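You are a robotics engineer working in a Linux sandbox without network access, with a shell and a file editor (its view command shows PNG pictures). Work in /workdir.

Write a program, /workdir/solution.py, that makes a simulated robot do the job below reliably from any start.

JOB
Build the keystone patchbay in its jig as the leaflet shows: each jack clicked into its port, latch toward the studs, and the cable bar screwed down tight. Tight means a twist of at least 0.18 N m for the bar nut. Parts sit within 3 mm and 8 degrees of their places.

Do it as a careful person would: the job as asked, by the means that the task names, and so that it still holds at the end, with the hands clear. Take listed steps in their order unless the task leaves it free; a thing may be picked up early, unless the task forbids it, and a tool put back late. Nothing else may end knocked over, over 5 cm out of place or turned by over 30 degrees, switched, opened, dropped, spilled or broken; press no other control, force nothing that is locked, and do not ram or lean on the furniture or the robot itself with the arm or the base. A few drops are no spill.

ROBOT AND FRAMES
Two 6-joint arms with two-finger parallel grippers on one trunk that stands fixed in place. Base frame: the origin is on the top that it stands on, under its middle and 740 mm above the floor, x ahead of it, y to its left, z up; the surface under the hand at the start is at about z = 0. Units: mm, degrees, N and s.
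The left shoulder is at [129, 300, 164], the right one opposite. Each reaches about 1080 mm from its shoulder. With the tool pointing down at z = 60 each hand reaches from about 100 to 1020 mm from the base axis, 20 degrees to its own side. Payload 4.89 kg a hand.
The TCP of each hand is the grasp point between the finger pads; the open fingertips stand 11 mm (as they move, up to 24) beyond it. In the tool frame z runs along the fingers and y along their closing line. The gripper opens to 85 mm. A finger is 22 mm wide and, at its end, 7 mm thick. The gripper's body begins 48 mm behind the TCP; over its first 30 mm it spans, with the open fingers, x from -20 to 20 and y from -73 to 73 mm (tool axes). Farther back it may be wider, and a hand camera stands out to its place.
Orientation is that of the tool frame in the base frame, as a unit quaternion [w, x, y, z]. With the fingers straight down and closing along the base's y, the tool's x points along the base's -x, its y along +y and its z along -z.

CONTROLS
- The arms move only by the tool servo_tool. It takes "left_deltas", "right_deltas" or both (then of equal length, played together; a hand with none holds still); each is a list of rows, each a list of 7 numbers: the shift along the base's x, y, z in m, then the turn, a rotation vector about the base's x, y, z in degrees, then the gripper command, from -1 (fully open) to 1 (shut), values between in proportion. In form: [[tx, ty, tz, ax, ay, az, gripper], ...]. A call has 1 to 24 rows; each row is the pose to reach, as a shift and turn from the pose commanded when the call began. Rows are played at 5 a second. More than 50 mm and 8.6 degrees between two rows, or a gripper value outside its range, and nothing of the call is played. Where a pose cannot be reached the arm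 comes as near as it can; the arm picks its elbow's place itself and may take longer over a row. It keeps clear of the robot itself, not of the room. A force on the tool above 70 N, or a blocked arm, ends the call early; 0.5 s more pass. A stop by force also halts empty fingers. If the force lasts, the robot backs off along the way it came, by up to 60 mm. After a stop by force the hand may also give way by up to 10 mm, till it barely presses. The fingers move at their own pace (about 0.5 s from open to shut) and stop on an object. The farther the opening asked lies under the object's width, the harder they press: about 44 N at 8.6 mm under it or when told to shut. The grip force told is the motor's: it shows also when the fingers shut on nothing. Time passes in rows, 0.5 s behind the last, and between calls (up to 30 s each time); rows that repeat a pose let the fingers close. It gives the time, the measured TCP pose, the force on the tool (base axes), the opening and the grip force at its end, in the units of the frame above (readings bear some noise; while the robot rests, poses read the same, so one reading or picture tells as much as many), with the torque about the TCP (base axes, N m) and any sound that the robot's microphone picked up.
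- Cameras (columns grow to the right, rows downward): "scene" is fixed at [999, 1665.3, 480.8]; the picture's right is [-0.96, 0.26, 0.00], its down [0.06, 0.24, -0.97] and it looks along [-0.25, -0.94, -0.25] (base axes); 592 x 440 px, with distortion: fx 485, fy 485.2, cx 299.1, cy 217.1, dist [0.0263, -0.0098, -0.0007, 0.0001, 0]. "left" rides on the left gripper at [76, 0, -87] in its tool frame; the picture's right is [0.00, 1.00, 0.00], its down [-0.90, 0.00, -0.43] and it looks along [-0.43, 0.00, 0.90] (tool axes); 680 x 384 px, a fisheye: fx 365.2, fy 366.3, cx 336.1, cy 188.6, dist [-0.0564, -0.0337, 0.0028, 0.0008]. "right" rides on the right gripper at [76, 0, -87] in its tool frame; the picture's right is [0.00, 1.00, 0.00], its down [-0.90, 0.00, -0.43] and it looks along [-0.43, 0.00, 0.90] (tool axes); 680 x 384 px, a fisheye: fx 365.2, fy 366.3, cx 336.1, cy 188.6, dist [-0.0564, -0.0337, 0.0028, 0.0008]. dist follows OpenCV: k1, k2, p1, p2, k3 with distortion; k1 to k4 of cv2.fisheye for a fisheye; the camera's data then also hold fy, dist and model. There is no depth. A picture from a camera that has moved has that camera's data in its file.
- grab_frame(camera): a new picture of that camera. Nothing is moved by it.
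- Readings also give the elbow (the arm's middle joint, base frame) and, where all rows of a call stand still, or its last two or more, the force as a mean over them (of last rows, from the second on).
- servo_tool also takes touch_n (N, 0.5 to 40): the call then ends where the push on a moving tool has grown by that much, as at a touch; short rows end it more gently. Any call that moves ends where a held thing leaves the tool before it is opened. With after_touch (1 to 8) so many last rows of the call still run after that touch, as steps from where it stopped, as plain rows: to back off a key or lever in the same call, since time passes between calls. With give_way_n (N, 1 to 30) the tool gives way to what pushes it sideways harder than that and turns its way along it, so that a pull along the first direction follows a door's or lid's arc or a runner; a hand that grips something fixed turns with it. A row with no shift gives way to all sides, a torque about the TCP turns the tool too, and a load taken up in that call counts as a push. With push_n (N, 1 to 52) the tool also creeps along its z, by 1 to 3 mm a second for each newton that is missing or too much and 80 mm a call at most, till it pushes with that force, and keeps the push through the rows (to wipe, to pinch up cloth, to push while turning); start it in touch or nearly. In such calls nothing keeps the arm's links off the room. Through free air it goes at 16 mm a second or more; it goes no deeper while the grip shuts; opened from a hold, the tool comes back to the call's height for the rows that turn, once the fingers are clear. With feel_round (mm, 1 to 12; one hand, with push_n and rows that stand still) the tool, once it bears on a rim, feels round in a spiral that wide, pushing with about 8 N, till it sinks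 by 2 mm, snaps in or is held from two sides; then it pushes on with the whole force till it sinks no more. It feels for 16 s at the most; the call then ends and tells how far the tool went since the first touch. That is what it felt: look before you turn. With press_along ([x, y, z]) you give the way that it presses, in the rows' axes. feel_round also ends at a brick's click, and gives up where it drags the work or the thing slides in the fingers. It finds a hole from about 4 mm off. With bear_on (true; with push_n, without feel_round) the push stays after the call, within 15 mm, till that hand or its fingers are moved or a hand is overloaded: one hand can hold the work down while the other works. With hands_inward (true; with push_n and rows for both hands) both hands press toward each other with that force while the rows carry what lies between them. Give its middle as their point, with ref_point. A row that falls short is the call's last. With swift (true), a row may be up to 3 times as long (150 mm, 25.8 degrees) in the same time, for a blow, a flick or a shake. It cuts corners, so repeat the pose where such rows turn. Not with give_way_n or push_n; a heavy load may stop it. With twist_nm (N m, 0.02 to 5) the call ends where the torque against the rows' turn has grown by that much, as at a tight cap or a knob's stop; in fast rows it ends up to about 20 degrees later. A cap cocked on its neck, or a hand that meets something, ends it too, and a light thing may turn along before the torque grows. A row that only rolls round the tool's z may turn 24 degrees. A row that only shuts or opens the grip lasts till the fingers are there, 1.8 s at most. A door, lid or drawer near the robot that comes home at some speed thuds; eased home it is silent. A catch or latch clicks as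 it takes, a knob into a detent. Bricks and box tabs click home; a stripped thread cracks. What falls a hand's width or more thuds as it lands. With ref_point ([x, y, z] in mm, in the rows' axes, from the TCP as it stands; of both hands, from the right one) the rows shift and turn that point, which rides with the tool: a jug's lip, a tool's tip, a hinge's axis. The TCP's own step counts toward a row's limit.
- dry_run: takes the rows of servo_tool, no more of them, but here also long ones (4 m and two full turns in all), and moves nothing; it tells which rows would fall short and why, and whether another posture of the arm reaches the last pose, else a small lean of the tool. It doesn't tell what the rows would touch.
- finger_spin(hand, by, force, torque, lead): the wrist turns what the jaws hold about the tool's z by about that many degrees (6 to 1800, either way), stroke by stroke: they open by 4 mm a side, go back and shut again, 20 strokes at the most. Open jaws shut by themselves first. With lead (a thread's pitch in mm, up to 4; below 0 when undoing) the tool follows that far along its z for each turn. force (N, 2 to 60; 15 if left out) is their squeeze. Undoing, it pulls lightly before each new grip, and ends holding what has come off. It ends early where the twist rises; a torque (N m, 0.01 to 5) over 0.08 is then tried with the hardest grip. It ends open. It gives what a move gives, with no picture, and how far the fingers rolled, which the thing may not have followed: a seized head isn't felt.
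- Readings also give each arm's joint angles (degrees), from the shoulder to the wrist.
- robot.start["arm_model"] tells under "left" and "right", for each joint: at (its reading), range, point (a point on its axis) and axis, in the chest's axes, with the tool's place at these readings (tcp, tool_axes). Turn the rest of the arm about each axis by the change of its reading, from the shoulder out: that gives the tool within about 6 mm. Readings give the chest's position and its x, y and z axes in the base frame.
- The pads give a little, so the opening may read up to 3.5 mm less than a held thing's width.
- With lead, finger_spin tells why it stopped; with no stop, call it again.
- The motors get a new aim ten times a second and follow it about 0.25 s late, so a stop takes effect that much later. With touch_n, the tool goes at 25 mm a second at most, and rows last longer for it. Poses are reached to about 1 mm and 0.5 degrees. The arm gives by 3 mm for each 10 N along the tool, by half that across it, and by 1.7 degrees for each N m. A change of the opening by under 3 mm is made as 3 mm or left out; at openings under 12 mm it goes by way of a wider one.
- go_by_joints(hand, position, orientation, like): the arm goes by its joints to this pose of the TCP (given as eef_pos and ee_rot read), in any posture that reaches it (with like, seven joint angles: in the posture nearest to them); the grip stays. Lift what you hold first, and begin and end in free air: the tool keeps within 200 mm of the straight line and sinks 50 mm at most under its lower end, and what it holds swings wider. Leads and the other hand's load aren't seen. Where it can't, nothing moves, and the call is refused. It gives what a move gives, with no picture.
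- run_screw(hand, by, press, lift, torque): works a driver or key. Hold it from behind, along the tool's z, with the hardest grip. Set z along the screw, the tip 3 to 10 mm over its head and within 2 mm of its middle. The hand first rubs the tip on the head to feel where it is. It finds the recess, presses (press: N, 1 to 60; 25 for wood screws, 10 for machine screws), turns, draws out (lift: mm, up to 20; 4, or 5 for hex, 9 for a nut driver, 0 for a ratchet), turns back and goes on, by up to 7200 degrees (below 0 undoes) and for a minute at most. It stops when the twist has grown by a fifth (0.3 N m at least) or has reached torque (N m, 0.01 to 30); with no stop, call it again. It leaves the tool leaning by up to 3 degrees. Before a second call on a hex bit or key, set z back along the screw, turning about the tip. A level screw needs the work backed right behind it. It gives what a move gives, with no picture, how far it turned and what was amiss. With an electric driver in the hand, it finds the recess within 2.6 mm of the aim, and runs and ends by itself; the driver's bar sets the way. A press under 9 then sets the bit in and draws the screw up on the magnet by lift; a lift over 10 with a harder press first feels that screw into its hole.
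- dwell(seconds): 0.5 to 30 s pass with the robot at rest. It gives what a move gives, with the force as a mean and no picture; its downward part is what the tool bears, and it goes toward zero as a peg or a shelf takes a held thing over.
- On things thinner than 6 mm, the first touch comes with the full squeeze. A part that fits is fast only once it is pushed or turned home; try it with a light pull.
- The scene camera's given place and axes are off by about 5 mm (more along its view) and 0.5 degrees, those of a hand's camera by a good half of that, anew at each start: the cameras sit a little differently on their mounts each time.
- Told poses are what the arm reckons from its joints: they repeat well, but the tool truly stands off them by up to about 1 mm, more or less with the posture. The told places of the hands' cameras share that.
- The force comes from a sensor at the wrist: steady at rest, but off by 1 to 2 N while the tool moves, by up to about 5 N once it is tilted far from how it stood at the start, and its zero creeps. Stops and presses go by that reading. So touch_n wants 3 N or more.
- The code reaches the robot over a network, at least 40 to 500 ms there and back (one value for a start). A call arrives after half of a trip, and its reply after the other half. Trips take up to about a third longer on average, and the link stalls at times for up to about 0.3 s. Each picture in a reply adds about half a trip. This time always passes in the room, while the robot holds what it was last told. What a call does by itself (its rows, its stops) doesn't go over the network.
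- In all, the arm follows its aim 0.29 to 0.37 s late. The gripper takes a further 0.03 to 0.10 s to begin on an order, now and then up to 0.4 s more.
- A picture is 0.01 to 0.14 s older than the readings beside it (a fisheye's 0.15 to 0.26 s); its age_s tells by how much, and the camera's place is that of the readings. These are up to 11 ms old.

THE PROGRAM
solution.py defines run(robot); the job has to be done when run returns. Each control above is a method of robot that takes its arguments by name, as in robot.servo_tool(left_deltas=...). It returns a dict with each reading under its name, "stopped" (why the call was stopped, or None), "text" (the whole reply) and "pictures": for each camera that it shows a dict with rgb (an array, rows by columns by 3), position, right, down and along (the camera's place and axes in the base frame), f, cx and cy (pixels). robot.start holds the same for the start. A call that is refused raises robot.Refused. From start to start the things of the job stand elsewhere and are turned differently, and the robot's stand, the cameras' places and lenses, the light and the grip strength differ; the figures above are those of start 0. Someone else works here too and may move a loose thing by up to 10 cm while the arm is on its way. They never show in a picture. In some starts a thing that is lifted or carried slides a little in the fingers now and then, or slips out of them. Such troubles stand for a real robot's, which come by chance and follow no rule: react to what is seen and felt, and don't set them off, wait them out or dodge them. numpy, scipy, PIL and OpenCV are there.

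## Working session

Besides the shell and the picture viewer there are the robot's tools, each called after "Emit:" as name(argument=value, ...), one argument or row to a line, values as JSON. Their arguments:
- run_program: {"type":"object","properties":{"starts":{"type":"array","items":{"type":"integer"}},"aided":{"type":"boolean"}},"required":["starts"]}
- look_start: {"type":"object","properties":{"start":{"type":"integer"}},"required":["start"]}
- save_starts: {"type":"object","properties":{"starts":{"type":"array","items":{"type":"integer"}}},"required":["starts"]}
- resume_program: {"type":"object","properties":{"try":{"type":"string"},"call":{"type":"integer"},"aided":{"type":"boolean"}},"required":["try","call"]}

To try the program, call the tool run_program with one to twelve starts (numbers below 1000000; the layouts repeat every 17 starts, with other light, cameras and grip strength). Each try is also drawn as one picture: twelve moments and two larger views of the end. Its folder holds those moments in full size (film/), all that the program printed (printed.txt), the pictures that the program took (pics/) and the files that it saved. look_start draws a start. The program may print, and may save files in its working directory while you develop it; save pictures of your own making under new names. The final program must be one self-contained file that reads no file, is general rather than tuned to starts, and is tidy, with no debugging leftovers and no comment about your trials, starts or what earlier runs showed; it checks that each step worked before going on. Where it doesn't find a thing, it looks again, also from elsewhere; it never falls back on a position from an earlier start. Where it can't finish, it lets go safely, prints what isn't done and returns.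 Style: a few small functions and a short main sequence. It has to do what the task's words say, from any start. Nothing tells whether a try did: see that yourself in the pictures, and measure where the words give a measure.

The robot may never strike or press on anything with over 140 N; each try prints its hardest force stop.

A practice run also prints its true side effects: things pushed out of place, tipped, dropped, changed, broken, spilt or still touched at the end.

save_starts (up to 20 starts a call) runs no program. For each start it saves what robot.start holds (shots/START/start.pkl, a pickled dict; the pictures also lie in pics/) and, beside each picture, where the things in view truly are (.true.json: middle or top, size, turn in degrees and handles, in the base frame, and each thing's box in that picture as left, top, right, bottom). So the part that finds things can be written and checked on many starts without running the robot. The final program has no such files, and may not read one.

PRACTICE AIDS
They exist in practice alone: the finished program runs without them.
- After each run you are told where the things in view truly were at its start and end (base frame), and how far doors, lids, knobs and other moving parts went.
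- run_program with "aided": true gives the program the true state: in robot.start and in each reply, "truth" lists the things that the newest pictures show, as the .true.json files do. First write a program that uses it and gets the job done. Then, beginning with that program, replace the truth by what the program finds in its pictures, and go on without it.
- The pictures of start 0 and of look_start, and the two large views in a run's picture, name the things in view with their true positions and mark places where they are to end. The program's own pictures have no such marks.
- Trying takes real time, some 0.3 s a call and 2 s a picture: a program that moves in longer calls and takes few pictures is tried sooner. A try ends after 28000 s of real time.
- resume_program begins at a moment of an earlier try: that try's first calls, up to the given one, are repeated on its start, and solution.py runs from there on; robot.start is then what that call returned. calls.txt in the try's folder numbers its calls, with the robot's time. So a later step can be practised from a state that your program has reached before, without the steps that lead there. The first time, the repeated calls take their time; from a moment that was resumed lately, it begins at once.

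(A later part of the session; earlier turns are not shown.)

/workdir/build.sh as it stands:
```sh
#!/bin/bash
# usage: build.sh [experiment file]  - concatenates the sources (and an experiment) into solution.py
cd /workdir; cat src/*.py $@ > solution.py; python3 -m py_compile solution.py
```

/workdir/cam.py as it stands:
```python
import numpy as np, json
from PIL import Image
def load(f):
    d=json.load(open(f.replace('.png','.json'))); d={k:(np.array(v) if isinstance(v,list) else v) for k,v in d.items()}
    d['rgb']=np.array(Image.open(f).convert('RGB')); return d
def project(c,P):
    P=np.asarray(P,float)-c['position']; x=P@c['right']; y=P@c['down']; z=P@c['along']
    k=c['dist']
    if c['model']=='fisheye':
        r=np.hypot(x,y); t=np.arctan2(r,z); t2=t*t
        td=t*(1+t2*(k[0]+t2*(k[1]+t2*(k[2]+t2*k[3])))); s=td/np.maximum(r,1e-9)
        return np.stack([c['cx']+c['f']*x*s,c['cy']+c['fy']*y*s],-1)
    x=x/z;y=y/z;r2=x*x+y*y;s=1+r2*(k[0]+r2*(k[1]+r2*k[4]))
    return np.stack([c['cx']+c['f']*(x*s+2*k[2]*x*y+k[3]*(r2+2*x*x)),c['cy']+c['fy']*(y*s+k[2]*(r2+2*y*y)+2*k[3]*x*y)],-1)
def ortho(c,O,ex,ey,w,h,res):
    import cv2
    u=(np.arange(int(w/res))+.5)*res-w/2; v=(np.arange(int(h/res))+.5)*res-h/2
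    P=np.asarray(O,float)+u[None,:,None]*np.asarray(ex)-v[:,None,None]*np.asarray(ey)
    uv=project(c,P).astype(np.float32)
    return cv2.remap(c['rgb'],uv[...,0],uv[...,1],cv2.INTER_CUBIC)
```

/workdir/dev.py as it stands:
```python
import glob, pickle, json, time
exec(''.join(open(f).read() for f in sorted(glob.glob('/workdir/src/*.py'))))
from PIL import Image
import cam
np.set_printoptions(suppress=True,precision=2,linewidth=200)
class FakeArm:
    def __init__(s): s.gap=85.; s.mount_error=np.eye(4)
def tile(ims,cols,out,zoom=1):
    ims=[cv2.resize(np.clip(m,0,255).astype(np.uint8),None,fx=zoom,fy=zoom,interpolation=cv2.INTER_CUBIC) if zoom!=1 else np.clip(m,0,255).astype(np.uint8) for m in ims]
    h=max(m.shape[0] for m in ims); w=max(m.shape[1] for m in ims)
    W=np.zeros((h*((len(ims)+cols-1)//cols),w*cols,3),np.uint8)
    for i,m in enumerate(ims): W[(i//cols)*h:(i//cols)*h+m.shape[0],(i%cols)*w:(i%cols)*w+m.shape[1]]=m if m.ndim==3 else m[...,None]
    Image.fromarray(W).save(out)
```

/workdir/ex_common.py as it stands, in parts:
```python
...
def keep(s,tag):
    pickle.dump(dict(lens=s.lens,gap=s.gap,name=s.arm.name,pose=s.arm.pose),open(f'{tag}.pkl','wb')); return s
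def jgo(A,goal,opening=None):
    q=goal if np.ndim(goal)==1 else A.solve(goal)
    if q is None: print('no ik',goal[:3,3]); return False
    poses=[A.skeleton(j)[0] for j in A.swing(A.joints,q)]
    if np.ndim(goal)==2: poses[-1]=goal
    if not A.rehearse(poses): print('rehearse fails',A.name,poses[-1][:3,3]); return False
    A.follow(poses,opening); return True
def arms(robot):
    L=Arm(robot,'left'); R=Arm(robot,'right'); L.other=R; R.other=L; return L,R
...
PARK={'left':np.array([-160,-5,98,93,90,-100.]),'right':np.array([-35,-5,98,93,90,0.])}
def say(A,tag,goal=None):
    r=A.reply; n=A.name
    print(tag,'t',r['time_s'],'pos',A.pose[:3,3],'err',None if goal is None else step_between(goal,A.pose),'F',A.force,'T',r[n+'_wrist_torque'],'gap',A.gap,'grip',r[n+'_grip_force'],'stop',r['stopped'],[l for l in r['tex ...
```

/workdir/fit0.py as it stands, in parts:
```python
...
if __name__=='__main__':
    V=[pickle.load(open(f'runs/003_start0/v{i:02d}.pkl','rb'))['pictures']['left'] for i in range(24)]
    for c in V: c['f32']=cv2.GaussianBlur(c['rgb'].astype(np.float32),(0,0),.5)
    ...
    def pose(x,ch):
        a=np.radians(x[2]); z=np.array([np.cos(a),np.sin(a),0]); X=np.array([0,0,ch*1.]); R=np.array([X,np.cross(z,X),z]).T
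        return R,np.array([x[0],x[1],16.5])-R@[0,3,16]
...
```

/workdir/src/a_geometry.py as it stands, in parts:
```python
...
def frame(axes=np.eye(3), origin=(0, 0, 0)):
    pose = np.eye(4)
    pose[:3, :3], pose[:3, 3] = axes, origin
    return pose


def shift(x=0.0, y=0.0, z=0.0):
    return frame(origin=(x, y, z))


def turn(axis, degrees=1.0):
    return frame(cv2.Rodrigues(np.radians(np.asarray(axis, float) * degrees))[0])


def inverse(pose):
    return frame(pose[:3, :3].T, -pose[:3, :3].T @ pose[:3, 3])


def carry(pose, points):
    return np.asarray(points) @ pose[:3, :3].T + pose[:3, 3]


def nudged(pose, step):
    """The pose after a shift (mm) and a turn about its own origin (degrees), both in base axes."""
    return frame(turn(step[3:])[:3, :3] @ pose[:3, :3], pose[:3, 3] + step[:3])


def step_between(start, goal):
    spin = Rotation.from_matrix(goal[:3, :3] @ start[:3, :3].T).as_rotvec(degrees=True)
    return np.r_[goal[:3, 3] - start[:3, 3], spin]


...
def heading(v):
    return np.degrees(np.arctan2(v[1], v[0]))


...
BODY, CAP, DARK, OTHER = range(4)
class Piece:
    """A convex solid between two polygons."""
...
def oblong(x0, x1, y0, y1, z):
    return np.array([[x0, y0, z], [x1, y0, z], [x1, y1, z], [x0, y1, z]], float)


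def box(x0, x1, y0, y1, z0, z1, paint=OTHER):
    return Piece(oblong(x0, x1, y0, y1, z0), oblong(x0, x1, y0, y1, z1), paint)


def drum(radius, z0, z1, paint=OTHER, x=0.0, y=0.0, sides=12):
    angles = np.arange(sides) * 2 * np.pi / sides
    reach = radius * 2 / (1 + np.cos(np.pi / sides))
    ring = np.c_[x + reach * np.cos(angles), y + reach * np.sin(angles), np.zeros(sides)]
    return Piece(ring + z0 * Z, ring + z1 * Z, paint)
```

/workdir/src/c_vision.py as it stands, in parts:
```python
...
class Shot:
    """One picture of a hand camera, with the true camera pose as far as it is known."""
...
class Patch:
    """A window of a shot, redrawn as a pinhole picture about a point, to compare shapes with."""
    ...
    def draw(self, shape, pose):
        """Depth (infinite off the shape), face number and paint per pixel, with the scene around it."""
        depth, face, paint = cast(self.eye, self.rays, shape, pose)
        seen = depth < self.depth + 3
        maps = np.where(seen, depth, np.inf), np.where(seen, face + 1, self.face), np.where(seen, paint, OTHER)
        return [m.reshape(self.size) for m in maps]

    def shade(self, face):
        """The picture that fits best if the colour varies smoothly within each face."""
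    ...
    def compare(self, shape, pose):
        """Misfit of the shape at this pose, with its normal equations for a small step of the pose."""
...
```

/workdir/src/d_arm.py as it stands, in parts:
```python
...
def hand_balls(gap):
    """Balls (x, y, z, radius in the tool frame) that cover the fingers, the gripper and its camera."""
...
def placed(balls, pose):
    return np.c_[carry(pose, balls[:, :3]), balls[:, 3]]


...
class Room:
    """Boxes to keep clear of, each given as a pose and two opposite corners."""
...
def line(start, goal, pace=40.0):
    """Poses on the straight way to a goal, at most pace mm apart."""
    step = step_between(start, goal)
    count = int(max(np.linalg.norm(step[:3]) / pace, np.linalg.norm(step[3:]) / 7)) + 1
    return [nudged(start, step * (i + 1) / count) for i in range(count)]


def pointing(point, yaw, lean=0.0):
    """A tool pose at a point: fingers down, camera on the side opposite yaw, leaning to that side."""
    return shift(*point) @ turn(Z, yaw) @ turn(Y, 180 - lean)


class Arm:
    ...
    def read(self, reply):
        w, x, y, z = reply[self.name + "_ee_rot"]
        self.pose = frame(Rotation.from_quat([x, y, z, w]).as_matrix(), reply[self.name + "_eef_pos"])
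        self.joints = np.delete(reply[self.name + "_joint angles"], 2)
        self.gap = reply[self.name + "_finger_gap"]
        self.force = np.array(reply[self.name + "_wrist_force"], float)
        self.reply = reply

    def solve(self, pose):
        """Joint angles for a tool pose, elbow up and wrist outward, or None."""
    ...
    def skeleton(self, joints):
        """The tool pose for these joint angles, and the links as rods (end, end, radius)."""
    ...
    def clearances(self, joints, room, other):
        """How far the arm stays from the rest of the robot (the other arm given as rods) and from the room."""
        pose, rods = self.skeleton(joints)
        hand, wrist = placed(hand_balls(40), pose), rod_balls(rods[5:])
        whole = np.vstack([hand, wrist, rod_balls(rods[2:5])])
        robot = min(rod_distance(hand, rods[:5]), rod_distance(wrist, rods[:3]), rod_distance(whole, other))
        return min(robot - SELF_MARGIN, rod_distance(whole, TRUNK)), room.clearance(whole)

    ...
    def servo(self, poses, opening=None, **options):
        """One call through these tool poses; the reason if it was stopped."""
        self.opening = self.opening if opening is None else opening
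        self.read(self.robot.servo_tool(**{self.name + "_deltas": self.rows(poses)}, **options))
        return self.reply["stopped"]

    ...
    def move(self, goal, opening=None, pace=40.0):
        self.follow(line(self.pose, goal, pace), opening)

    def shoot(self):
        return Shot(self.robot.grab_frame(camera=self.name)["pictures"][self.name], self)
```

View /workdir/v/a.png

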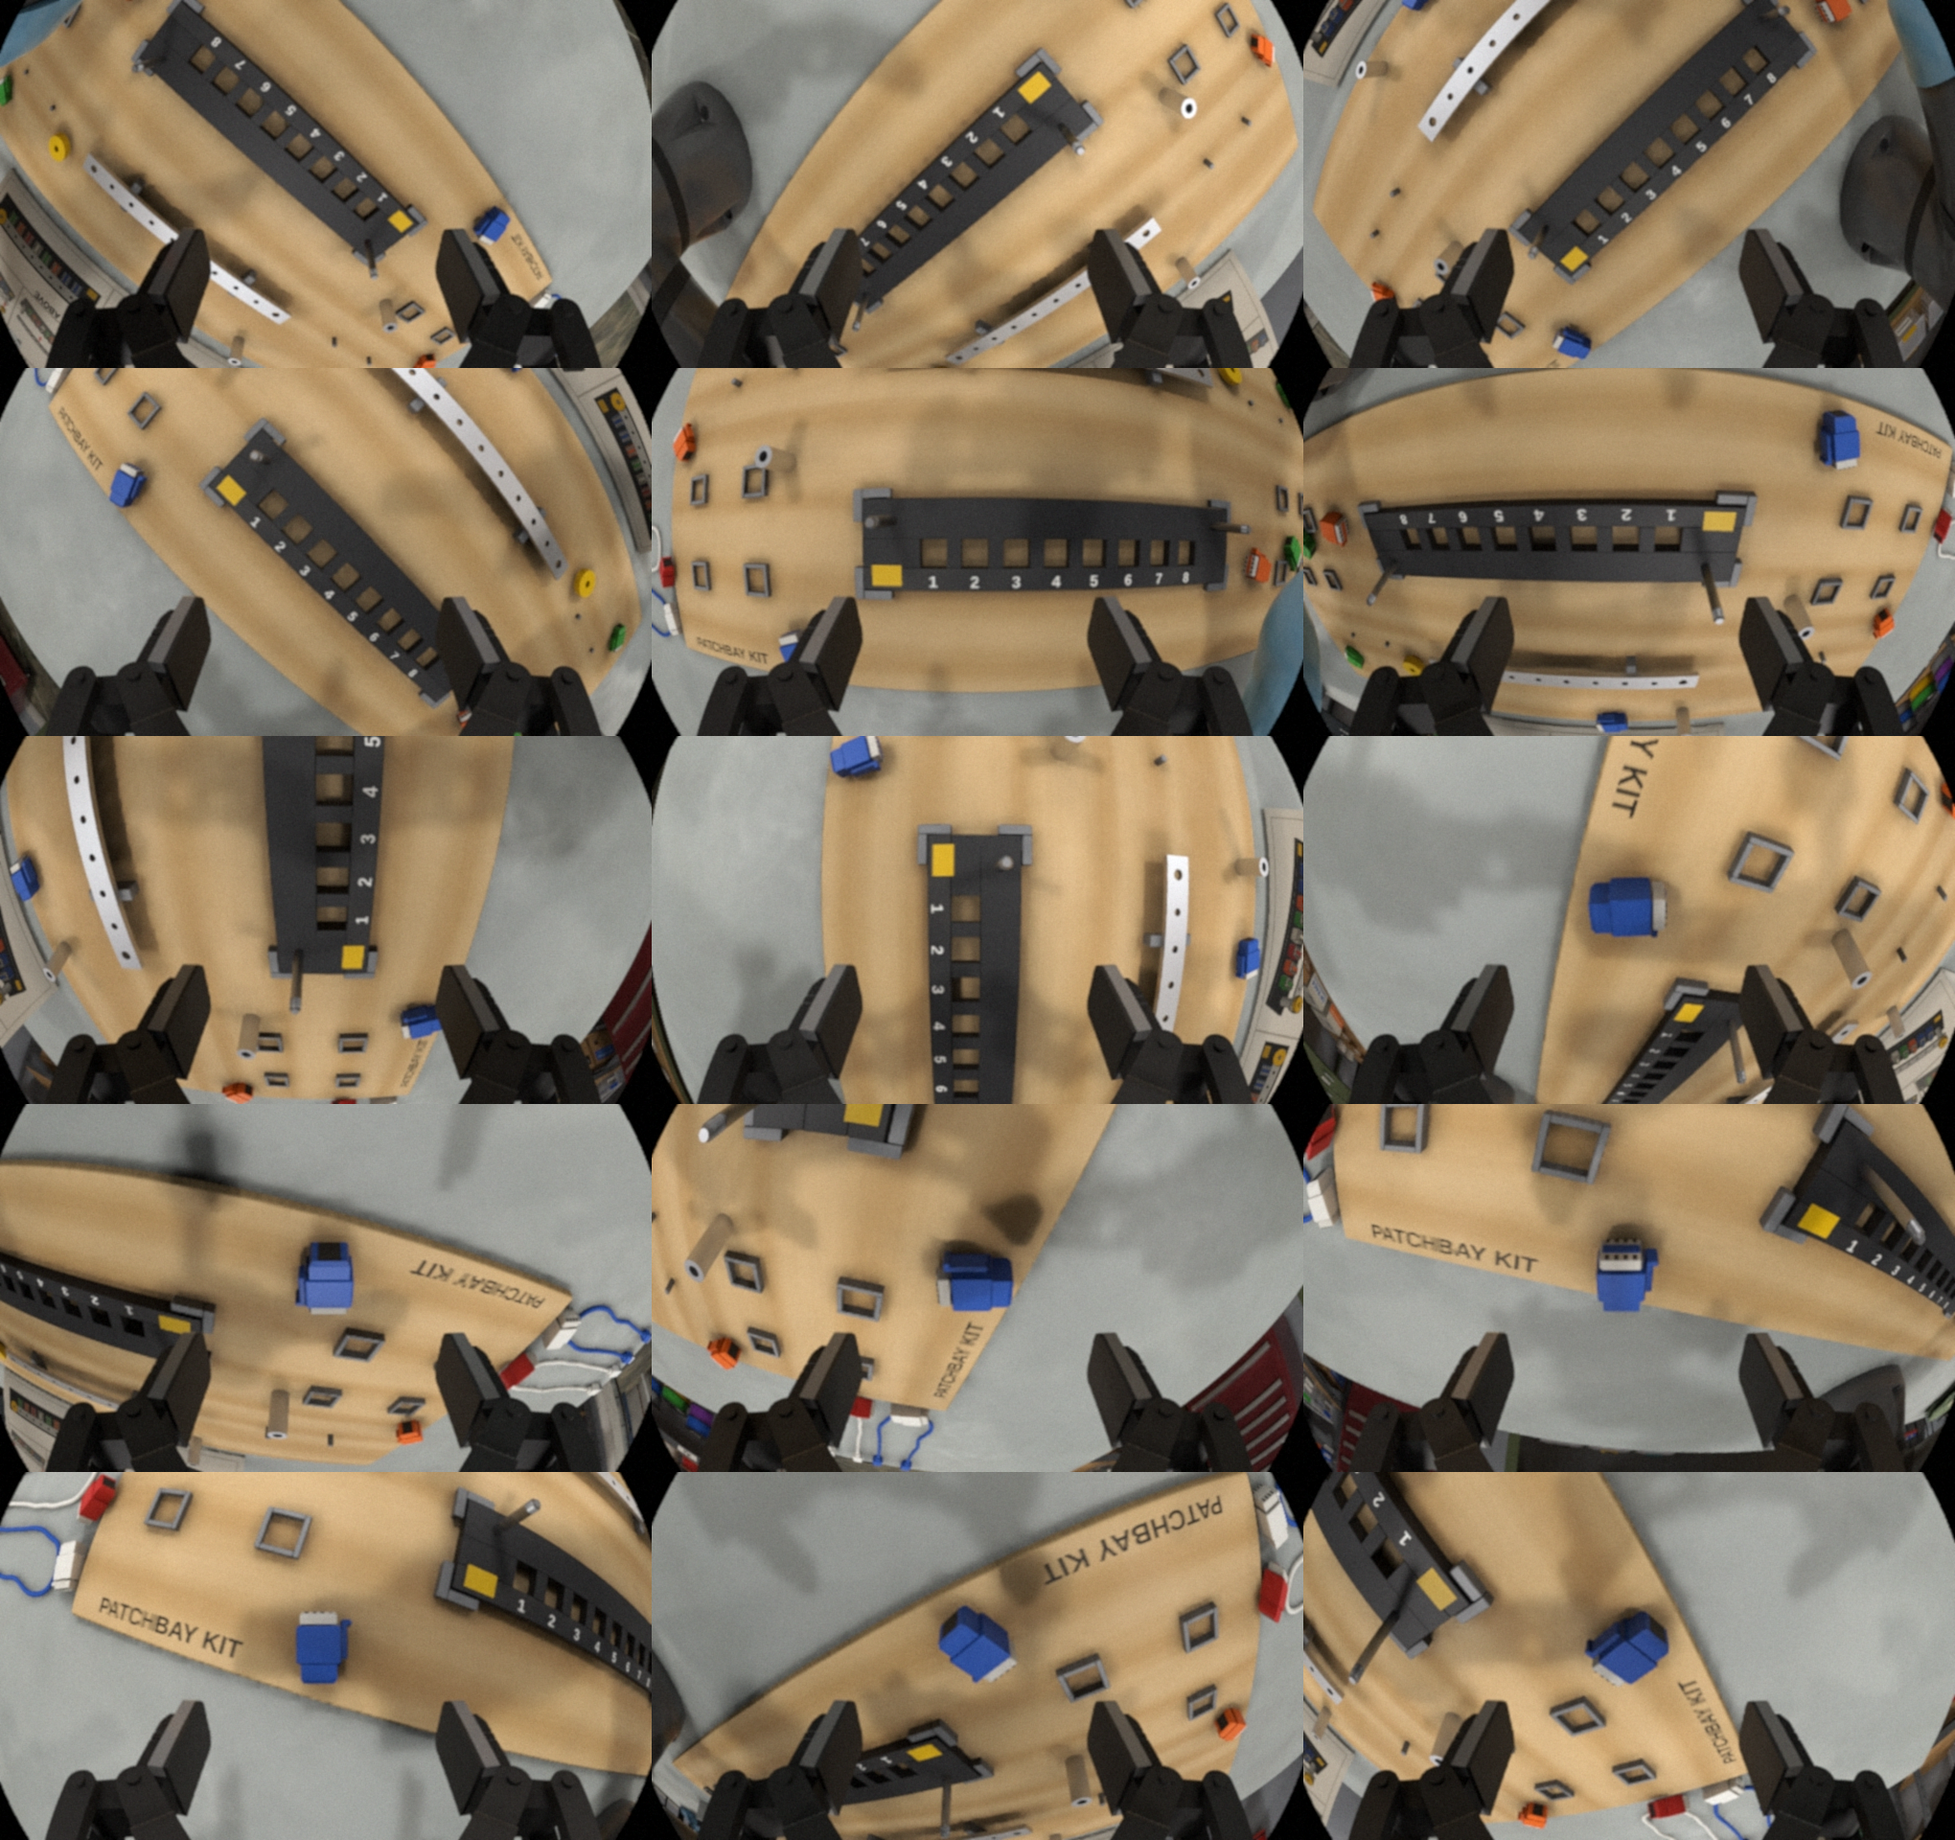

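```bash
cd /workdir && cat >> dev.py <<'E'
def loadshot(f,A):
    d=pickle.load(open(f,'rb')); A.gap=d['gap']; return Shot(d['lens'],A)
def adj(s,P):
    R=s.pose[:3,:3]; lever=P[:3,3]-s.pose[:3,3]
    J=np.zeros((6,12)); J[:,:6]=np.eye(6); J[:3,6:9]=-R; J[3:,9:]=-R; J[:3,9:]=np.radians(np.cross(lever,R.T)).T
    return J
def fitdims(D,keys,model,P,ps,gain=1.3,h=.3):
    def res(d):
        S=model(d); return np.concatenate([((p.rgb-p.shade(p.draw(S,Q)[1]))*p.inside[...,None]).ravel() for p,Q in zip(ps,P)])
    r=res(D); w=1/(1+(r/20)**2); J=np.array([(res(dict(D,**{k:D[k]+h}))-res(dict(D,**{k:D[k]-h})))/(2*h) for k in keys])
    d=-np.linalg.solve((J*w)@J.T+1e3*np.eye(len(J)),(J*w)@r)
    for k,v in zip(keys,d): D[k]=round(float(D[k]+gain*np.clip(v,-.7,.7)),2)
E
cat > t_cal.py <<'E'
from dev import *
A=FakeArm()
shots=[loadshot(f'runs/007_start0/c{i}.pkl',A) for i in range(8)]
D=dict(hx=127,hy=27,pw=7.7,p0=-13.2,p1=3.6,lx0=-121,lx1=-103,ly0=-24,ly1=-11.5,jz=14,ji=.3,jo=5.3,jx=110,jy=14,sy=14,sr=2.5,top=16,st=62)
def panel(d):
    g=type('o',(),d); ports=-84+24*np.arange(8); t=g.top
    xs=np.r_[-g.hx,np.c_[ports-g.pw,ports+g.pw].ravel(),g.hx]
    s=[box(-g.hx,g.hx,-g.hy,g.p0,8,t),box(-g.hx,g.hx,g.p1,g.hy,8,t)]+[box(a,b,g.p0,g.p1,8,t) for a,b in xs.reshape(-1,2)]
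    s+=[box(g.lx0,g.lx1,g.ly0,g.ly1,t-1,t+.2)]+[drum(g.sr,t,g.st,x=x,y=g.sy,sides=6) for x in (-108,108)]
    s+=[box(x-3,x+3,-25,-17,t-1,t+.1) for x in ports[:0]]
    for sx in (-1,1):
        for sy in (-1,1):
            for a,b,c,e in ((g.jx,g.hx+g.ji,g.hy+g.ji,g.hy+g.jo),(g.hx+g.ji,g.hx+g.jo,g.jy,g.hy+g.jo)):
                s.append(box(*sorted([sx*a,sx*b]),*sorted([sy*c,sy*e]),8,g.jz))
    return s
P=shift(298.2,376.2,0)@turn(Z,-135)
def patches(scale):
    out=[]
    for s in shots:
        for x in (-95,0,95):
            p=Patch(s,carry(P,[x,0,16]),(95,90),scale,[([box(-300,300,-100,200,0,8)],P)],P[:3,0])
            if p.inside.mean()>.4 and p.range<300: out.append((s,p))
    return out
keys=[k for k in D if k not in ('hx',)]
for it in range(16):
    t0=time.time(); ps=patches(1 if it<4 else 2); S=panel(D); H=np.zeros((12,12)); g=np.zeros(12); tot=0
    for s,p in ps:
        m,h,b=p.compare(S,P); J=adj(s,P); H+=J.T@h@J; g+=J.T@b; tot+=m
    e=step_between(np.eye(4),A.mount_error)
    pr=np.r_[0,0,1e6,1e7,1e7,0,[.1]*3,[10]*3]
    d=1.3*np.linalg.solve(H+np.diag(pr),g-pr*np.r_[np.zeros(6),e]); P=nudged(P,d[:6]); A.mount_error=A.mount_error@nudged(np.eye(4),d[6:])
    print(it,len(ps),round(tot),P[:3,3],round(heading(P[:3,0]),2),step_between(np.eye(4),A.mount_error),round(time.time()-t0,1))
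    if it in (7,9,11,13):
        ps=[p for s,p in patches(2) if p.range<235]; fitdims(D,keys,panel,[P]*len(ps),ps); print(D)
pickle.dump((A.mount_error,P),open('cal0.pkl','wb'))
for s in shots:
    H=0;g=0
    for s2,p in patches(2):
        if s2 is s: m,h,b=p.compare(panel(D),P); H=H+h; g=g+b
    print(np.linalg.solve(H+np.diag([0,0,1e6,1e7,1e7,0]),g))
ps=[p for s,p in patches(2) if p.range<200]; S=panel(D)
tile([m for p in ps for m in (p.rgb,128+2*(p.rgb-p.shade(p.draw(S,P)[1])))],6,'v/a.png')
E
time python3 t_cal.py; grep -n "def jack" -A22 fit0.py | head -40
```

```text
0 21 77107 [298.27 376.01   0.  ] -134.65 [-0.15 -0.39  0.45 -0.37  0.04 -0.4 ] 0.2
1 21 62762 [298.18 375.94   0.  ] -134.6 [-0.31 -0.26  0.71 -0.54  0.1  -0.5 ] 0.3
2 21 51309 [298.12 375.92   0.  ] -134.66 [-0.36  0.14  0.84 -0.51  0.12 -0.47] 0.2
3 21 49533 [298.11 375.89   0.  ] -134.67 [-0.39  0.38  0.96 -0.48  0.13 -0.46] 0.2
4 21 41410 [298.13 375.86   0.  ] -134.65 [-0.51  0.57  0.86 -0.43  0.16 -0.46] 0.6
5 21 41239 [298.13 375.85   0.  ] -134.64 [-0.55  0.63  0.82 -0.42  0.16 -0.47] 0.6
6 21 41173 [298.13 375.84   0.01] -134.63 [-0.56  0.66  0.8  -0.41  0.17 -0.47] 0.6
7 21 41148 [298.13 375.84   0.01] -134.63 [-0.56  0.67  0.8  -0.41  0.17 -0.47] 0.6
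{'hx': 127, 'hy': 26.91, 'pw': 7.56, 'p0': -13.16, 'p1': 3.6, 'lx0': -121.02, 'lx1': -102.67, 'ly0': -24.12, 'ly1': -11.6, 'jz': 14.29, 'ji': 1.21, 'jo': 5.86, 'jx': 109.5, 'jy': 13.66, 'sy': 13.95, 'sr': 2.67, 'top': 16.15, 'st': 62.2}
8 21 39619 [298.13 375.83   0.01] -134.64 [-0.55  0.78  0.71 -0.38  0.16 -0.47] 0.5
9 21 39524 [298.13 375.82   0.01] -134.65 [-0.55  0.83  0.68 -0.37  0.16 -0.47] 0.5
{'hx': 127, 'hy': 26.86, 'pw': 7.58, 'p0': -13.16, 'p1': 3.57, 'lx0': -121.01, 'lx1': -102.62, 'ly0': -24.18, 'ly1': -11.67, 'jz': 14.23, 'ji': 0.79, 'jo': 6.24, 'jx': 109.56, 'jy': 13.67, 'sy': 13.82, 'sr': 2.69, 'top': 16.26, 'st': 62.57}
10 21 39218 [298.12 375.83   0.01] -134.67 [-0.55  0.88  0.63 -0.36  0.16 -0.45] 0.7
11 21 39170 [298.12 375.83   0.01] -134.68 [-0.56  0.91  0.62 -0.35  0.16 -0.45] 0.6
{'hx': 127, 'hy': 26.84, 'pw': 7.6, 'p0': -13.2, 'p1': 3.56, 'lx0': -121.01, 'lx1': -102.61, 'ly0': -24.21, 'ly1': -11.71, 'jz': 14.43, 'ji': 1.21, 'jo': 6.31, 'jx': 109.52, 'jy': 13.6, 'sy': 13.8, 'sr': 2.72, 'top': 16.32, 'st': 62.71}
12 21 39063 [298.11 375.81   0.01] -134.69 [-0.57  0.95  0.53 -0.35  0.17 -0.45] 0.6
13 21 38979 [298.11 375.81   0.01] -134.69 [-0.57  0.97  0.49 -0.34  0.17 -0.44] 0.6
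{'hx': 127, 'hy': 26.84, 'pw': 7.61, 'p0': -13.22, 'p1': 3.54, 'lx0': -121.06, 'lx1': -102.65, 'ly0': -24.25, 'ly1': -11.74, 'jz': 14.37, 'ji': 0.91, 'jo': 6.37, 'jx': 109.55, 'jy': 13.66, 'sy': 13.75, 'sr': 2.72, 'top': 16.37, 'st': 62.71}
14 21 38955 [298.1  375.8    0.01] -134.69 [-0.58  1.    0.46 -0.34  0.17 -0.45] 0.6
15 21 38932 [298.1  375.8    0.01] -134.69 [-0.58  1.01  0.46 -0.34  0.17 -0.45] 0.6
[ 0.1   0.14 -0.    0.    0.   -0.04]
[-0.1   0.    0.    0.    0.   -0.02]
[ 0.03 -0.04 -0.    0.    0.   -0.06]
[-0.01  0.15  0.    0.    0.   -0.08]
[-0.1  -0.2   0.    0.   -0.   -0.01]
[ 0.1  -0.12 -0.    0.    0.    0.05]
[-0.27 -0.    0.    0.   -0.   -0.04]
[ 0.02  0.15  0.    0.   -0.   -0.01]
10:def jack(d):
11-    g=type('o',(),d)
12-    return [(rect(g.nx-g.ch,-g.ny+g.ch,g.ny-g.ch,0),rect(g.nx,-g.ny,g.ny,g.cz)),
13-      (rect(g.nx,-g.ny,g.ny,g.cz),rect(g.nx,-g.ny,g.ny,g.nz)),
14-      (rect(g.bx,-g.by,g.by1,g.nz),rect(g.bx,-g.by,g.by1,g.bz)),
15-      (rect(g.cx,-g.cy,g.cy1,g.bz),rect(g.cx,-g.cy,g.cy1,g.top)),
16-      (rect(g.lx,g.l0-g.lt,g.l0,g.lz0),rect(g.lx,g.l1-g.lt,g.l1,g.lz1)),
17-      (rect(g.lx,g.l1-g.lt,g.ty,g.lz1),rect(g.lx,g.l1-g.lt,g.ty,g.tz)),
18-      (rect(g.sx,g.sy0,g.sy1,-.05),rect(g.sx,g.sy0,g.sy1,0.1))]
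19-def build(parts,counts=None):
20-    P=[];T=[];N=[];planes=[];cs=[]
21-    for a,b in parts:
22-        n=len(a); c=(a.mean(0)+b.mean(0))/2
23-        faces=[[a[i],a[(i+1)%n],b[i]] for i in range(n)]+[a[:3],b[:3]]
24-        pl=[]
25-        for f in faces:
26-            m=np.cross(f[1]-f[0],f[2]-f[0]); m/=np.linalg.norm(m); m*=np.sign(m@(f[0]-c)); pl.append([*m,-m@f[0]])
27-        pl=np.array(pl); planes.append(pl)
28-        for i in range(n):
29-            for p,q,f,h in ((a[i],a[(i+1)%n],i,n),(b[i],b[(i+1)%n],i,n+1),(a[i],b[i],i,(i-1)%n)):
30-                L=np.linalg.norm(q-p); k=int(round(L/1.5)) if counts is None else counts[len(cs)]; cs.append(k)
31-                for s in (np.arange(k)+.5)/max(k,1): P.append(p+(q-p)*s); T.append((q-p)/L); N.append([pl[f,:3],pl[h,:3]])
32-    return np.array(P),np.array(T),np.array(N),planes,cs
real	0m25.122s
user	0m47.502s
sys	0m0.797s
```

```bash
cd /workdir && cat > t_jack.py <<'E'
from dev import *
A=FakeArm(); A.mount_error,P=pickle.load(open('cal0.pkl','rb'))
shots=[loadshot(f,A) for f in sorted(glob.glob('runs/007_start0/j*.pkl'))]
A.gap=85; shots+=[Shot(pickle.load(open(f'runs/003_start0/v{i:02d}.pkl','rb'))['pictures']['left'],A) for i in range(12)]
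D=dict(nx=7.3,ny=8.1,ch=1.3,cz=1.3,nz=9,by=9.6,by1=9.6,bz=26,cx=7,cy=8,cy1=8,top=31,lx=4,l0=11.5,l1=12.7,lt=1.5,lz0=10.5,lz1=26,ty=15,tz=28,sx=5.8,sy0=-4.5,sy1=4.5)
def jack(d):
    g=type('o',(),d); r=lambda x,a,b,z: oblong(-x,x,a,b,z)
    return [Piece(r(g.nx-g.ch,-g.ny+g.ch,g.ny-g.ch,0),r(g.nx,-g.ny,g.ny,g.cz)),Piece(r(g.nx,-g.ny,g.ny,g.cz),r(g.nx,-g.ny,g.ny,g.nz)),
      box(-8.5,8.5,-g.by,g.by1,g.nz,g.bz),box(-g.cx,g.cx,-g.cy,g.cy1,g.bz,g.top),
      Piece(r(g.lx,g.l0-g.lt,g.l0,g.lz0),r(g.lx,g.l1-g.lt,g.l1,g.lz1)),box(-g.lx,g.lx,g.l1-g.lt,g.ty,g.lz1,g.tz),box(-g.sx,g.sx,g.sy0,g.sy1,-.05,.1)]
J=shift(372,555,16.5)@turn(Z,-28)@turn(Y,90)@turn(Z,180)@shift(0,-2.5,-16)
print(J)
def patches(sc): return [p for p in (Patch(s,carry(J,[0,2,16]),(52,52),sc) for s in shots) if p.inside.mean()>.9 and p.range<200]
for it in range(30):
    ps=patches(1 if it<4 else 3); S=jack(D); H=0;g=0;tot=0
    for p in ps: m,h,b=p.compare(S,J); H=H+h; g=g+b; tot+=m
    J=nudged(J,1.3*np.linalg.solve(H+np.diag([0,0,0,1e4,1e4,0])+.1*np.eye(6),g))
    if it>8 and it%3==0:
        fitdims(D,list(D),jack,[J]*len(ps),ps); print(len(ps),round(tot),J[:3,3],J[:3,0],heading(J[:3,2])); 
print(D)
S=jack(D); ps=patches(4)[:12]
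tile([m for p in ps for m in (p.rgb*1.3,128+2*(p.rgb-p.shade(p.draw(S,J)[1])))],6,'v/a.png')
E
time python3 t_jack.py
```

```text
[[  0.    -0.47   0.88 359.05]
 [  0.    -0.88  -0.47 564.72]
 [  1.     0.     0.    16.5 ]
 [  0.     0.     0.     1.  ]]
19 16353 [358.74 564.25  15.87] [0. 0. 1.] -27.17538226481332
19 15709 [358.7  564.27  15.87] [0.01 0.   1.  ] -27.198166919994602
19 15467 [358.71 564.32  15.87] [0.01 0.   1.  ] -27.336878629483724
19 15443 [358.71 564.35  15.88] [0.01 0.   1.  ] -27.398300990437683
19 15438 [358.71 564.36  15.89] [0.01 0.   1.  ] -27.43620712993245
19 15436 [358.71 564.37  15.9 ] [0.01 0.   1.  ] -27.467904636621
19 15445 [358.7  564.37  15.91] [0.01 0.   1.  ] -27.48783255822256
{'nx': 7.41, 'ny': 8.04, 'ch': 1.5, 'cz': 1.88, 'nz': 9.18, 'by': 9.62, 'by1': 9.56, 'bz': 25.82, 'cx': 6.92, 'cy': 8.06, 'cy1': 7.96, 'top': 31.18, 'lx': 4.3, 'l0': 12.81, 'l1': 12.83, 'lt': 2.7, 'lz0': 10.91, 'lz1': 26.16, 'ty': 14.68, 'tz': 28.52, 'sx': 6.05, 'sy0': -4.56, 'sy1': 4.33}
real	0m45.500s
user	0m44.258s
sys	0m2.001s
```

View /workdir/v/a.png

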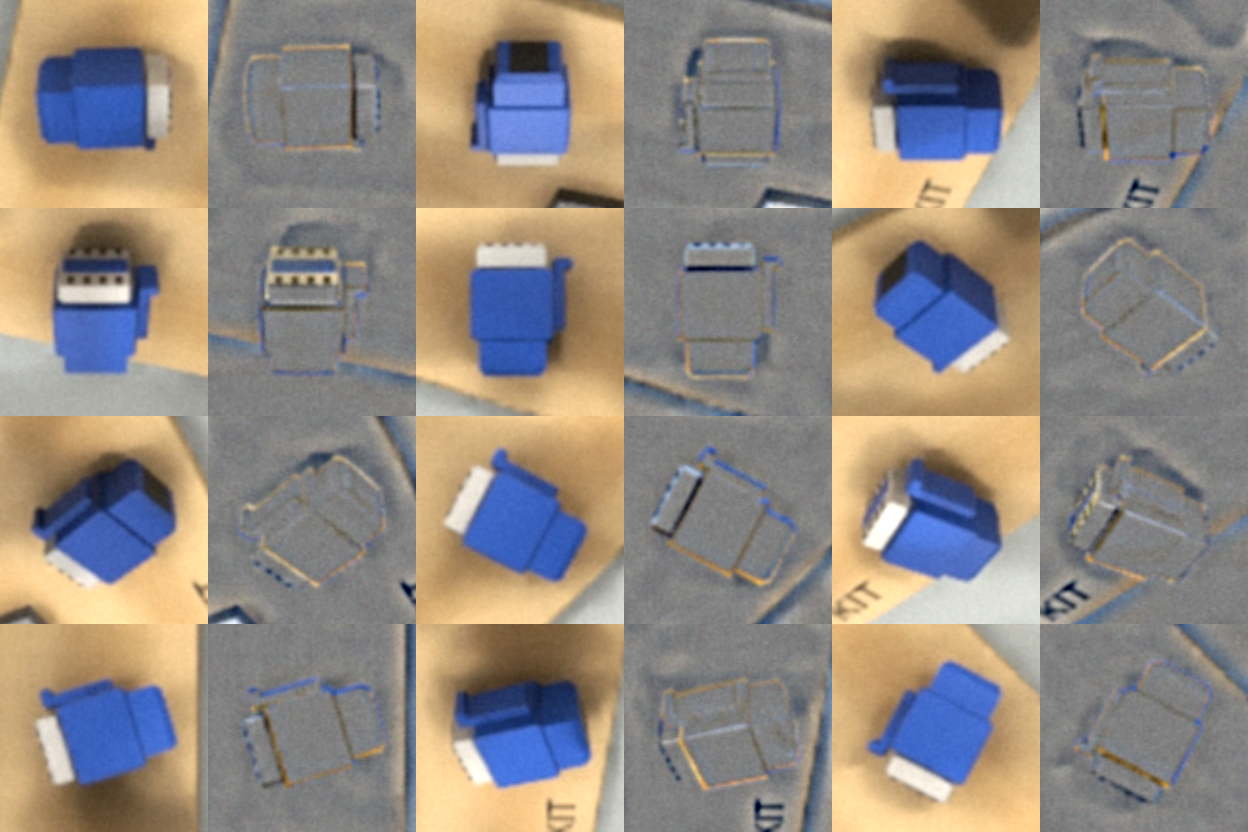

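```bash
cd /workdir && cat > src/b_models.py <<'E'


# ---------------------------------------------------------------- the hand and the kit

CAMERA_MOUNT = frame([[0, -0.9028, -0.4300], [1, 0, 0], [0, -0.4300, 0.9028]], (76.3, 0, -86.9))
LENS_BLUR = 1.2
MISFIT_SCALE = 14.0


def fingertip(gap):
    """How far the fingertips stand beyond the TCP at this opening."""
    return 24.2 - 57 * (1 - np.sqrt(1 - (gap / 114 - 0.096) ** 2))


def finger_shape(gap):
    tip, half = fingertip(gap), gap / 2
    return [box(-11, 11, *sorted(side * np.array([half, half + thick])), tip - 45, tip - back)
            for side in (-1, 1) for thick, back in ((7, 0), (13, 7))]


# A jack's z runs from its nose to its cap, and its y points to the latch.
JACK = [Piece(oblong(-5.9, 5.9, -6.6, 6.6, 0), oblong(-7.35, 7.35, -8.05, 8.05, 1.8), BODY),
        box(-7.35, 7.35, -8.05, 8.05, 1.8, 9.1, BODY), box(-8.5, 8.5, -9.6, 9.6, 9.1, 25.9, BODY),
        box(-4.3, 4.3, 9.6, 12.8, 11, 26, BODY), box(-4.3, 4.3, 10.2, 14.8, 26, 28.5, BODY),
        box(-7.2, -3, -8, 8, 25.9, 31.3, CAP), box(3, 7.2, -8, 8, 25.9, 31.3, CAP),
        box(-5.9, 5.9, -4.5, 4.4, -0.05, 0.1, DARK)]

# The panel's frame lies on the table under its middle: x from port 1 to port 8, y toward the studs.
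BOARD_TOP, PANEL_TOP, STUD_TOP = 8.0, 16.2, 62.3
PORTS = {number: np.array([24.0 * number - 108, -4.8]) for number in range(1, 9)}
STUDS = [np.array([x, 13.9]) for x in (-108.0, 108.0)]


def panel_shape():
    webs = np.r_[-127, [x + side for x, _ in PORTS.values() for side in (-7.6, 7.6)], 127].reshape(-1, 2)
    plates = [(-127, 127, -26.9, -13.2), (-127, 127, 3.6, 26.9)] + [(*web, -13.2, 3.6) for web in webs]
    corners = [(*sorted(np.multiply(xs, a)), *sorted(np.multiply(ys, b))) for a in (-1, 1) for b in (-1, 1)
               for xs, ys in (((109.5, 127.9), (27.8, 33.2)), ((127.9, 133.3), (13.7, 33.2)))]
    return ([box(*plate, BOARD_TOP, PANEL_TOP) for plate in plates]
            + [box(*corner, BOARD_TOP, 14.3) for corner in corners]
            + [drum(2.7, PANEL_TOP, STUD_TOP, OTHER, *stud, 6) for stud in STUDS]
            + [box(-121, -102.6, -24.2, -11.7, 15, PANEL_TOP + 0.2)])


PANEL = panel_shape()
E
cat >> ex_common.py <<'E'
def refit(shape,pose,shots,centre,size,prior,scene=(),its=(1,1,1,1,1,3,3,3,3,3,3)):
    for sc in its:
        H=np.diag(prior).astype(float); g=0; tot=0
        for s in shots:
            m,h,b=Patch(s,carry(pose,centre),size,sc,scene).compare(shape,pose); H=H+h; g=g+b; tot+=m
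        pose=nudged(pose,1.3*np.linalg.solve(H,g))
    return pose,tot
def fitjack(J,shots,prior=(.1,.1,.1,.1,.1,.1)): return refit(JACK,J,shots,[0,2,16],(52,52),prior)
def grasp(angle,flip,z=19,depth=0,y=2.6):
    # tool in jack frame: angle 0 = from the cap, +90 = from +x
    return shift(0,y,z)@turn(Y,180+angle)@turn(Z,180*flip)@shift(0,0,depth-fingertip(24))
def showhand(A,J,tag):
    print(tag,'jack in tool',carry(inverse(A.pose)@J,[0,2.6,19]),'\n',(inverse(A.pose)@J)[:3,:3])
E
cat > ex3.py <<'E'
def run(robot):
    L,R=arms(robot); P=shift(298.1,375.8,0)@turn(Z,-134.7)
    L.mount_error=nudged(np.eye(4),np.array([-.57,.9,.6,-.35,.17,-.45]))
    R.move(shift(0,0,370-R.pose[2,3])@R.pose); jgo(R,PARK['right'])
    spot=carry(P,[-90,72,0])
    for op in (25,60):
        g=pointing((spot[0],spot[1],8+fingertip(op)+8),45); jgo(L,shift(0,0,70)@g,op); L.move(g); say(L,'above',g)
        L.servo(line(g,shift(0,0,-14)@g,1),touch_n=3); say(L,'touch'); print(L.reply['text'] if op==25 else '')
        L.read(robot.dwell(seconds=.5)); say(L,'dwell')
        for i in range(2):
            L.servo([shift(0,0,-2)@L.pose]*3); say(L,'press')
        L.move(g); say(L,'back',g);L.move(shift(0,0,70)@g)
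    J=shift(358.7,564.37,16.3)@turn(Z,-27.5)@turn(Y,90)@turn(Z,180)
    for flip in (0,1):
        G=grasp(60,flip,18.5,0.5); g=J@G; print(g, L.solve(g))
        if g[2,0]<0: break
    print('lowest',(placed(hand_balls(40),g)@[0,0,1,-1]).min())
    jgo(L,shift(0,0,100)@g,42); L.move(shift(0,0,50)@g); s=keep(L.shoot(),'a0'); print(fitjack(J,[s],[.1,.1,1e3,1e3,1e3,.1]))
    L.move(shift(0,0,15)@g); L.servo(line(L.pose,g,3),touch_n=4); say(L,'down',g)
    L.servo([g]*4,0); say(L,'closed',g); s=keep(L.shoot(),'a1')
    L.move(shift(0,0,70)@g); say(L,'up'); s=keep(L.shoot(),'a2')
    Jh,m=fitjack(L.pose@inverse(G),[s]); print(m); showhand(L,Jh,'held'); print(inverse(G))
    H=inverse(L.pose)@Jh
    best=None
    for yaw in range(0,360,15):
        S=shift(spot[0],spot[1],8)@turn(Z,yaw); t=S@inverse(H); q=L.solve(t)
        if q is None: continue
        room=Room([(P,[(-127,-27,0),(127,27,62)]),(P,[(-300,240,0),(300,400,265)]),(P,[(-120,111,0),(120,145,25)])])
        c=L.clearances(q,room,R.skeleton(R.joints)[1]); print(yaw,q,c,t[:3,2])
        sc=min(c[0]-20,c[1],15)-abs(q-L.joints).max()/30
        if best is None or sc>best[0]: best=(sc,t,S)
    _,t,S=best
    jgo(L,shift(0,0,100)@L.pose); jgo(L,shift(0,0,120)@t); L.move(shift(0,0,30)@t); s=keep(L.shoot(),'a3'); Jh,m=fitjack(L.pose@H,[s]); showhand(L,Jh,'held')
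    L.move(shift(0,0,6)@t); L.servo(line(L.pose,shift(0,0,-4)@t,1),touch_n=3); say(L,'set',t)
    L.servo([L.pose]*4,42); say(L,'open'); L.move(shift(0,0,60)@t); s=keep(L.shoot(),'a4'); print(S); print(fitjack(S,[s]))
    pickle.dump(S,open('S.pkl','wb'))
E
./build.sh ex_common.py ex3.py
```

```text
(no output)
```

Emit:
run_program(
  starts=[0],
  aided=true,
)

```text
start 0: the program ran to its end; ended at 57 s after 42 calls; force stops 0; side effects: none; picture: runs/008_start0/film.png
truly, at the start (base frame, mm): spacer tube middle [469.0, 469.0, 25.0], turned -79.0 degrees; spacer tube middle [534.0, 310.0, 25.0], turned -91.0 degrees; cable bar middle [390.0, 284.0, 23.0], turned -135.0 degrees; panel jack middle [372.0, 555.0, 17.0], turned -169.0 degrees; panel jack middle [488.0, 252.0, 17.0], turned 98.0 degrees; panel jack middle [583.0, 533.0, 17.0], turned -146.0 degrees; panel jack middle [219.0, 56.0, 17.0], turned 55.0 degrees; panel jack middle [499.0, 678.0, 9.0], turned 4.0 degrees; panel jack middle [529.0, 639.0, 13.0], turned 45.0 degrees; panel jack middle [163.0, 263.0, 17.0], turned -110.0 degrees; panel jack middle [120.0, 207.0, 18.0], turned -83.0 degrees; bar nut middle [293.0, 158.0, 16.0], turned -115.0 degrees; bar nut middle [61.0, 75.0, 8.0], turned -117.0 degrees; patchbay leaflet middle [535.0, 99.0, 133.0], turned -136.0 degrees; keystone panel middle [298.0, 376.0, 35.0], turned -135.0 degrees; patchbay kit board middle [348.0, 327.0, 10.0], turned -135.0 degrees
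truly, at the end (base frame, mm): spacer tube middle [469.0, 469.0, 25.0], turned -79.0 degrees; spacer tube middle [534.0, 310.0, 25.0], turned -91.0 degrees; cable bar middle [390.0, 284.0, 23.0], turned -135.0 degrees; panel jack middle [413.0, 394.0, 24.0], turned 26.0 degrees; panel jack middle [488.0, 252.0, 17.0], turned 98.0 degrees; panel jack middle [583.0, 533.0, 17.0], turned -146.0 degrees; panel jack middle [219.0, 56.0, 17.0], turned 55.0 degrees; panel jack middle [499.0, 678.0, 9.0], turned 4.0 degrees; panel jack middle [529.0, 640.0, 13.0], turned 45.0 degrees; panel jack middle [163.0, 263.0, 17.0], turned -110.0 degrees; panel jack middle [120.0, 207.0, 18.0], turned -83.0 degrees; bar nut middle [293.0, 158.0, 16.0], turned -115.0 degrees; bar nut middle [61.0, 75.0, 8.0], turned -117.0 degrees; patchbay kit board middle [348.0, 327.0, 10.0], turned -135.0 degrees; keystone panel middle [298.0, 376.0, 35.0], turned -135.0 degrees; patchbay leaflet middle [535.0, 99.0, 133.0], turned -136.0 degrees
64(94.94033279049287), np.float64(-13.01352190530639)) [-0.44 -0.77 -0.47]
75 [-43.01  21.06 123.05  86.44  61.8   15.27] (np.float64(100.62655100749694), np.float64(-21.1800251306134)) [-0.22 -0.85 -0.47]
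90 [-49.95  15.96 131.98  93.03  55.09  20.52] (np.float64(105.59467485155179), np.float64(-23.577991804200252)) [ 0.01 -0.88 -0.47]
105 [-57.1   10.12 141.8  100.72  48.81  26.51] (np.float64(107.73781805727813), np.float64(-25.004146983975048)) [ 0.23 -0.85 -0.47]
120 [-64.58   3.33 152.37 109.29  43.14  33.4 ] (np.float64(52.56085489865478), np.float64(-22.341118708333234)) [ 0.45 -0.76 -0.47]
225 [  17.93   45.85  155.25  241.1   142.01 -138.18] (np.float64(5.569954462531328), np.float64(-11.694228146154273)) [ 0.62  0.63 -0.47]
240 [  21.66   31.74  149.99  196.2   150.86 -107.84] (np.float64(10.516088778500446), np.float64(5.318252625801174)) [ 0.44  0.77 -0.47]
255 [ 21.64  22.4  141.14 150.61 151.07 -76.68] (np.float64(3.7975468250152744), np.float64(-6.001073774576952)) [ 0.22  0.85 -0.47]
270 [ 19.48  21.78 130.3  119.6  146.02 -53.88] (np.float64(-20.153963132695353), np.float64(-58.27441887309223)) [-0.01  0.88 -0.47]
285 [ 16.    24.69 120.47 100.9  138.82 -39.06] (np.float64(-16.14992166503086), np.float64(-98.24539384105162)) [-0.23  0.85 -0.47]
300 [ 11.63  28.09 112.34  89.04 130.92 -28.99] (np.float64(2.8133499798361044), np.float64(-123.07071249662255)) [-0.45  0.76 -0.47]
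315 [  6.66  31.03 105.99  81.16 122.83 -21.56] (np.float64(25.030902765390124), np.float64(-117.83953757705893)) [-0.63  0.62 -0.47]
330 [  1.24  33.18 101.51  75.96 114.75 -15.66] (np.float64(46.59490833070279), np.float64(-121.66460823330073)) [-0.77  0.44 -0.47]
345 [ -4.5   34.37  98.99  72.86 106.76 -10.65] (np.float64(57.84595391326721), np.float64(-95.52900899625624)) [-0.85  0.22 -0.47]
held jack in tool [-3.99  1.31 30.18] 
 [[-0.47  0.02  0.88]
 [ 0.01  1.   -0.02]
 [-0.88 -0.   -0.47]]
set t 54.3 pos [431.9 403.2  40.6] err [-0.26  0.   -3.9  -0.03  0.08  0.02] F [ 1.5 -1.3  2.1] T [0.2, -0.12, -0.21] gap 24.8 grip 43.6 stop None []
open t 56.0 pos [432.  403.1  40.6] err None F [ 1.7 -1.1  2.1] T [0.2, -0.1, -0.19] gap 41.7 grip 0.0 stop None []
[[  0.87  -0.5    0.   412.58]
 [  0.5    0.87   0.   389.13]
 [  0.     0.     1.     8.  ]
 [  0.     0.     0.     1.  ]]
(array([[  0.92,  -0.39,  -0.04, 412.88],
       [  0.4 ,   0.92,  -0.01, 391.39],
       [  0.04,  -0.01,   1.  ,   7.62],
       [  0.  ,   0.  ,   0.  ,   1.  ]]), np.float32(719.0356))
```

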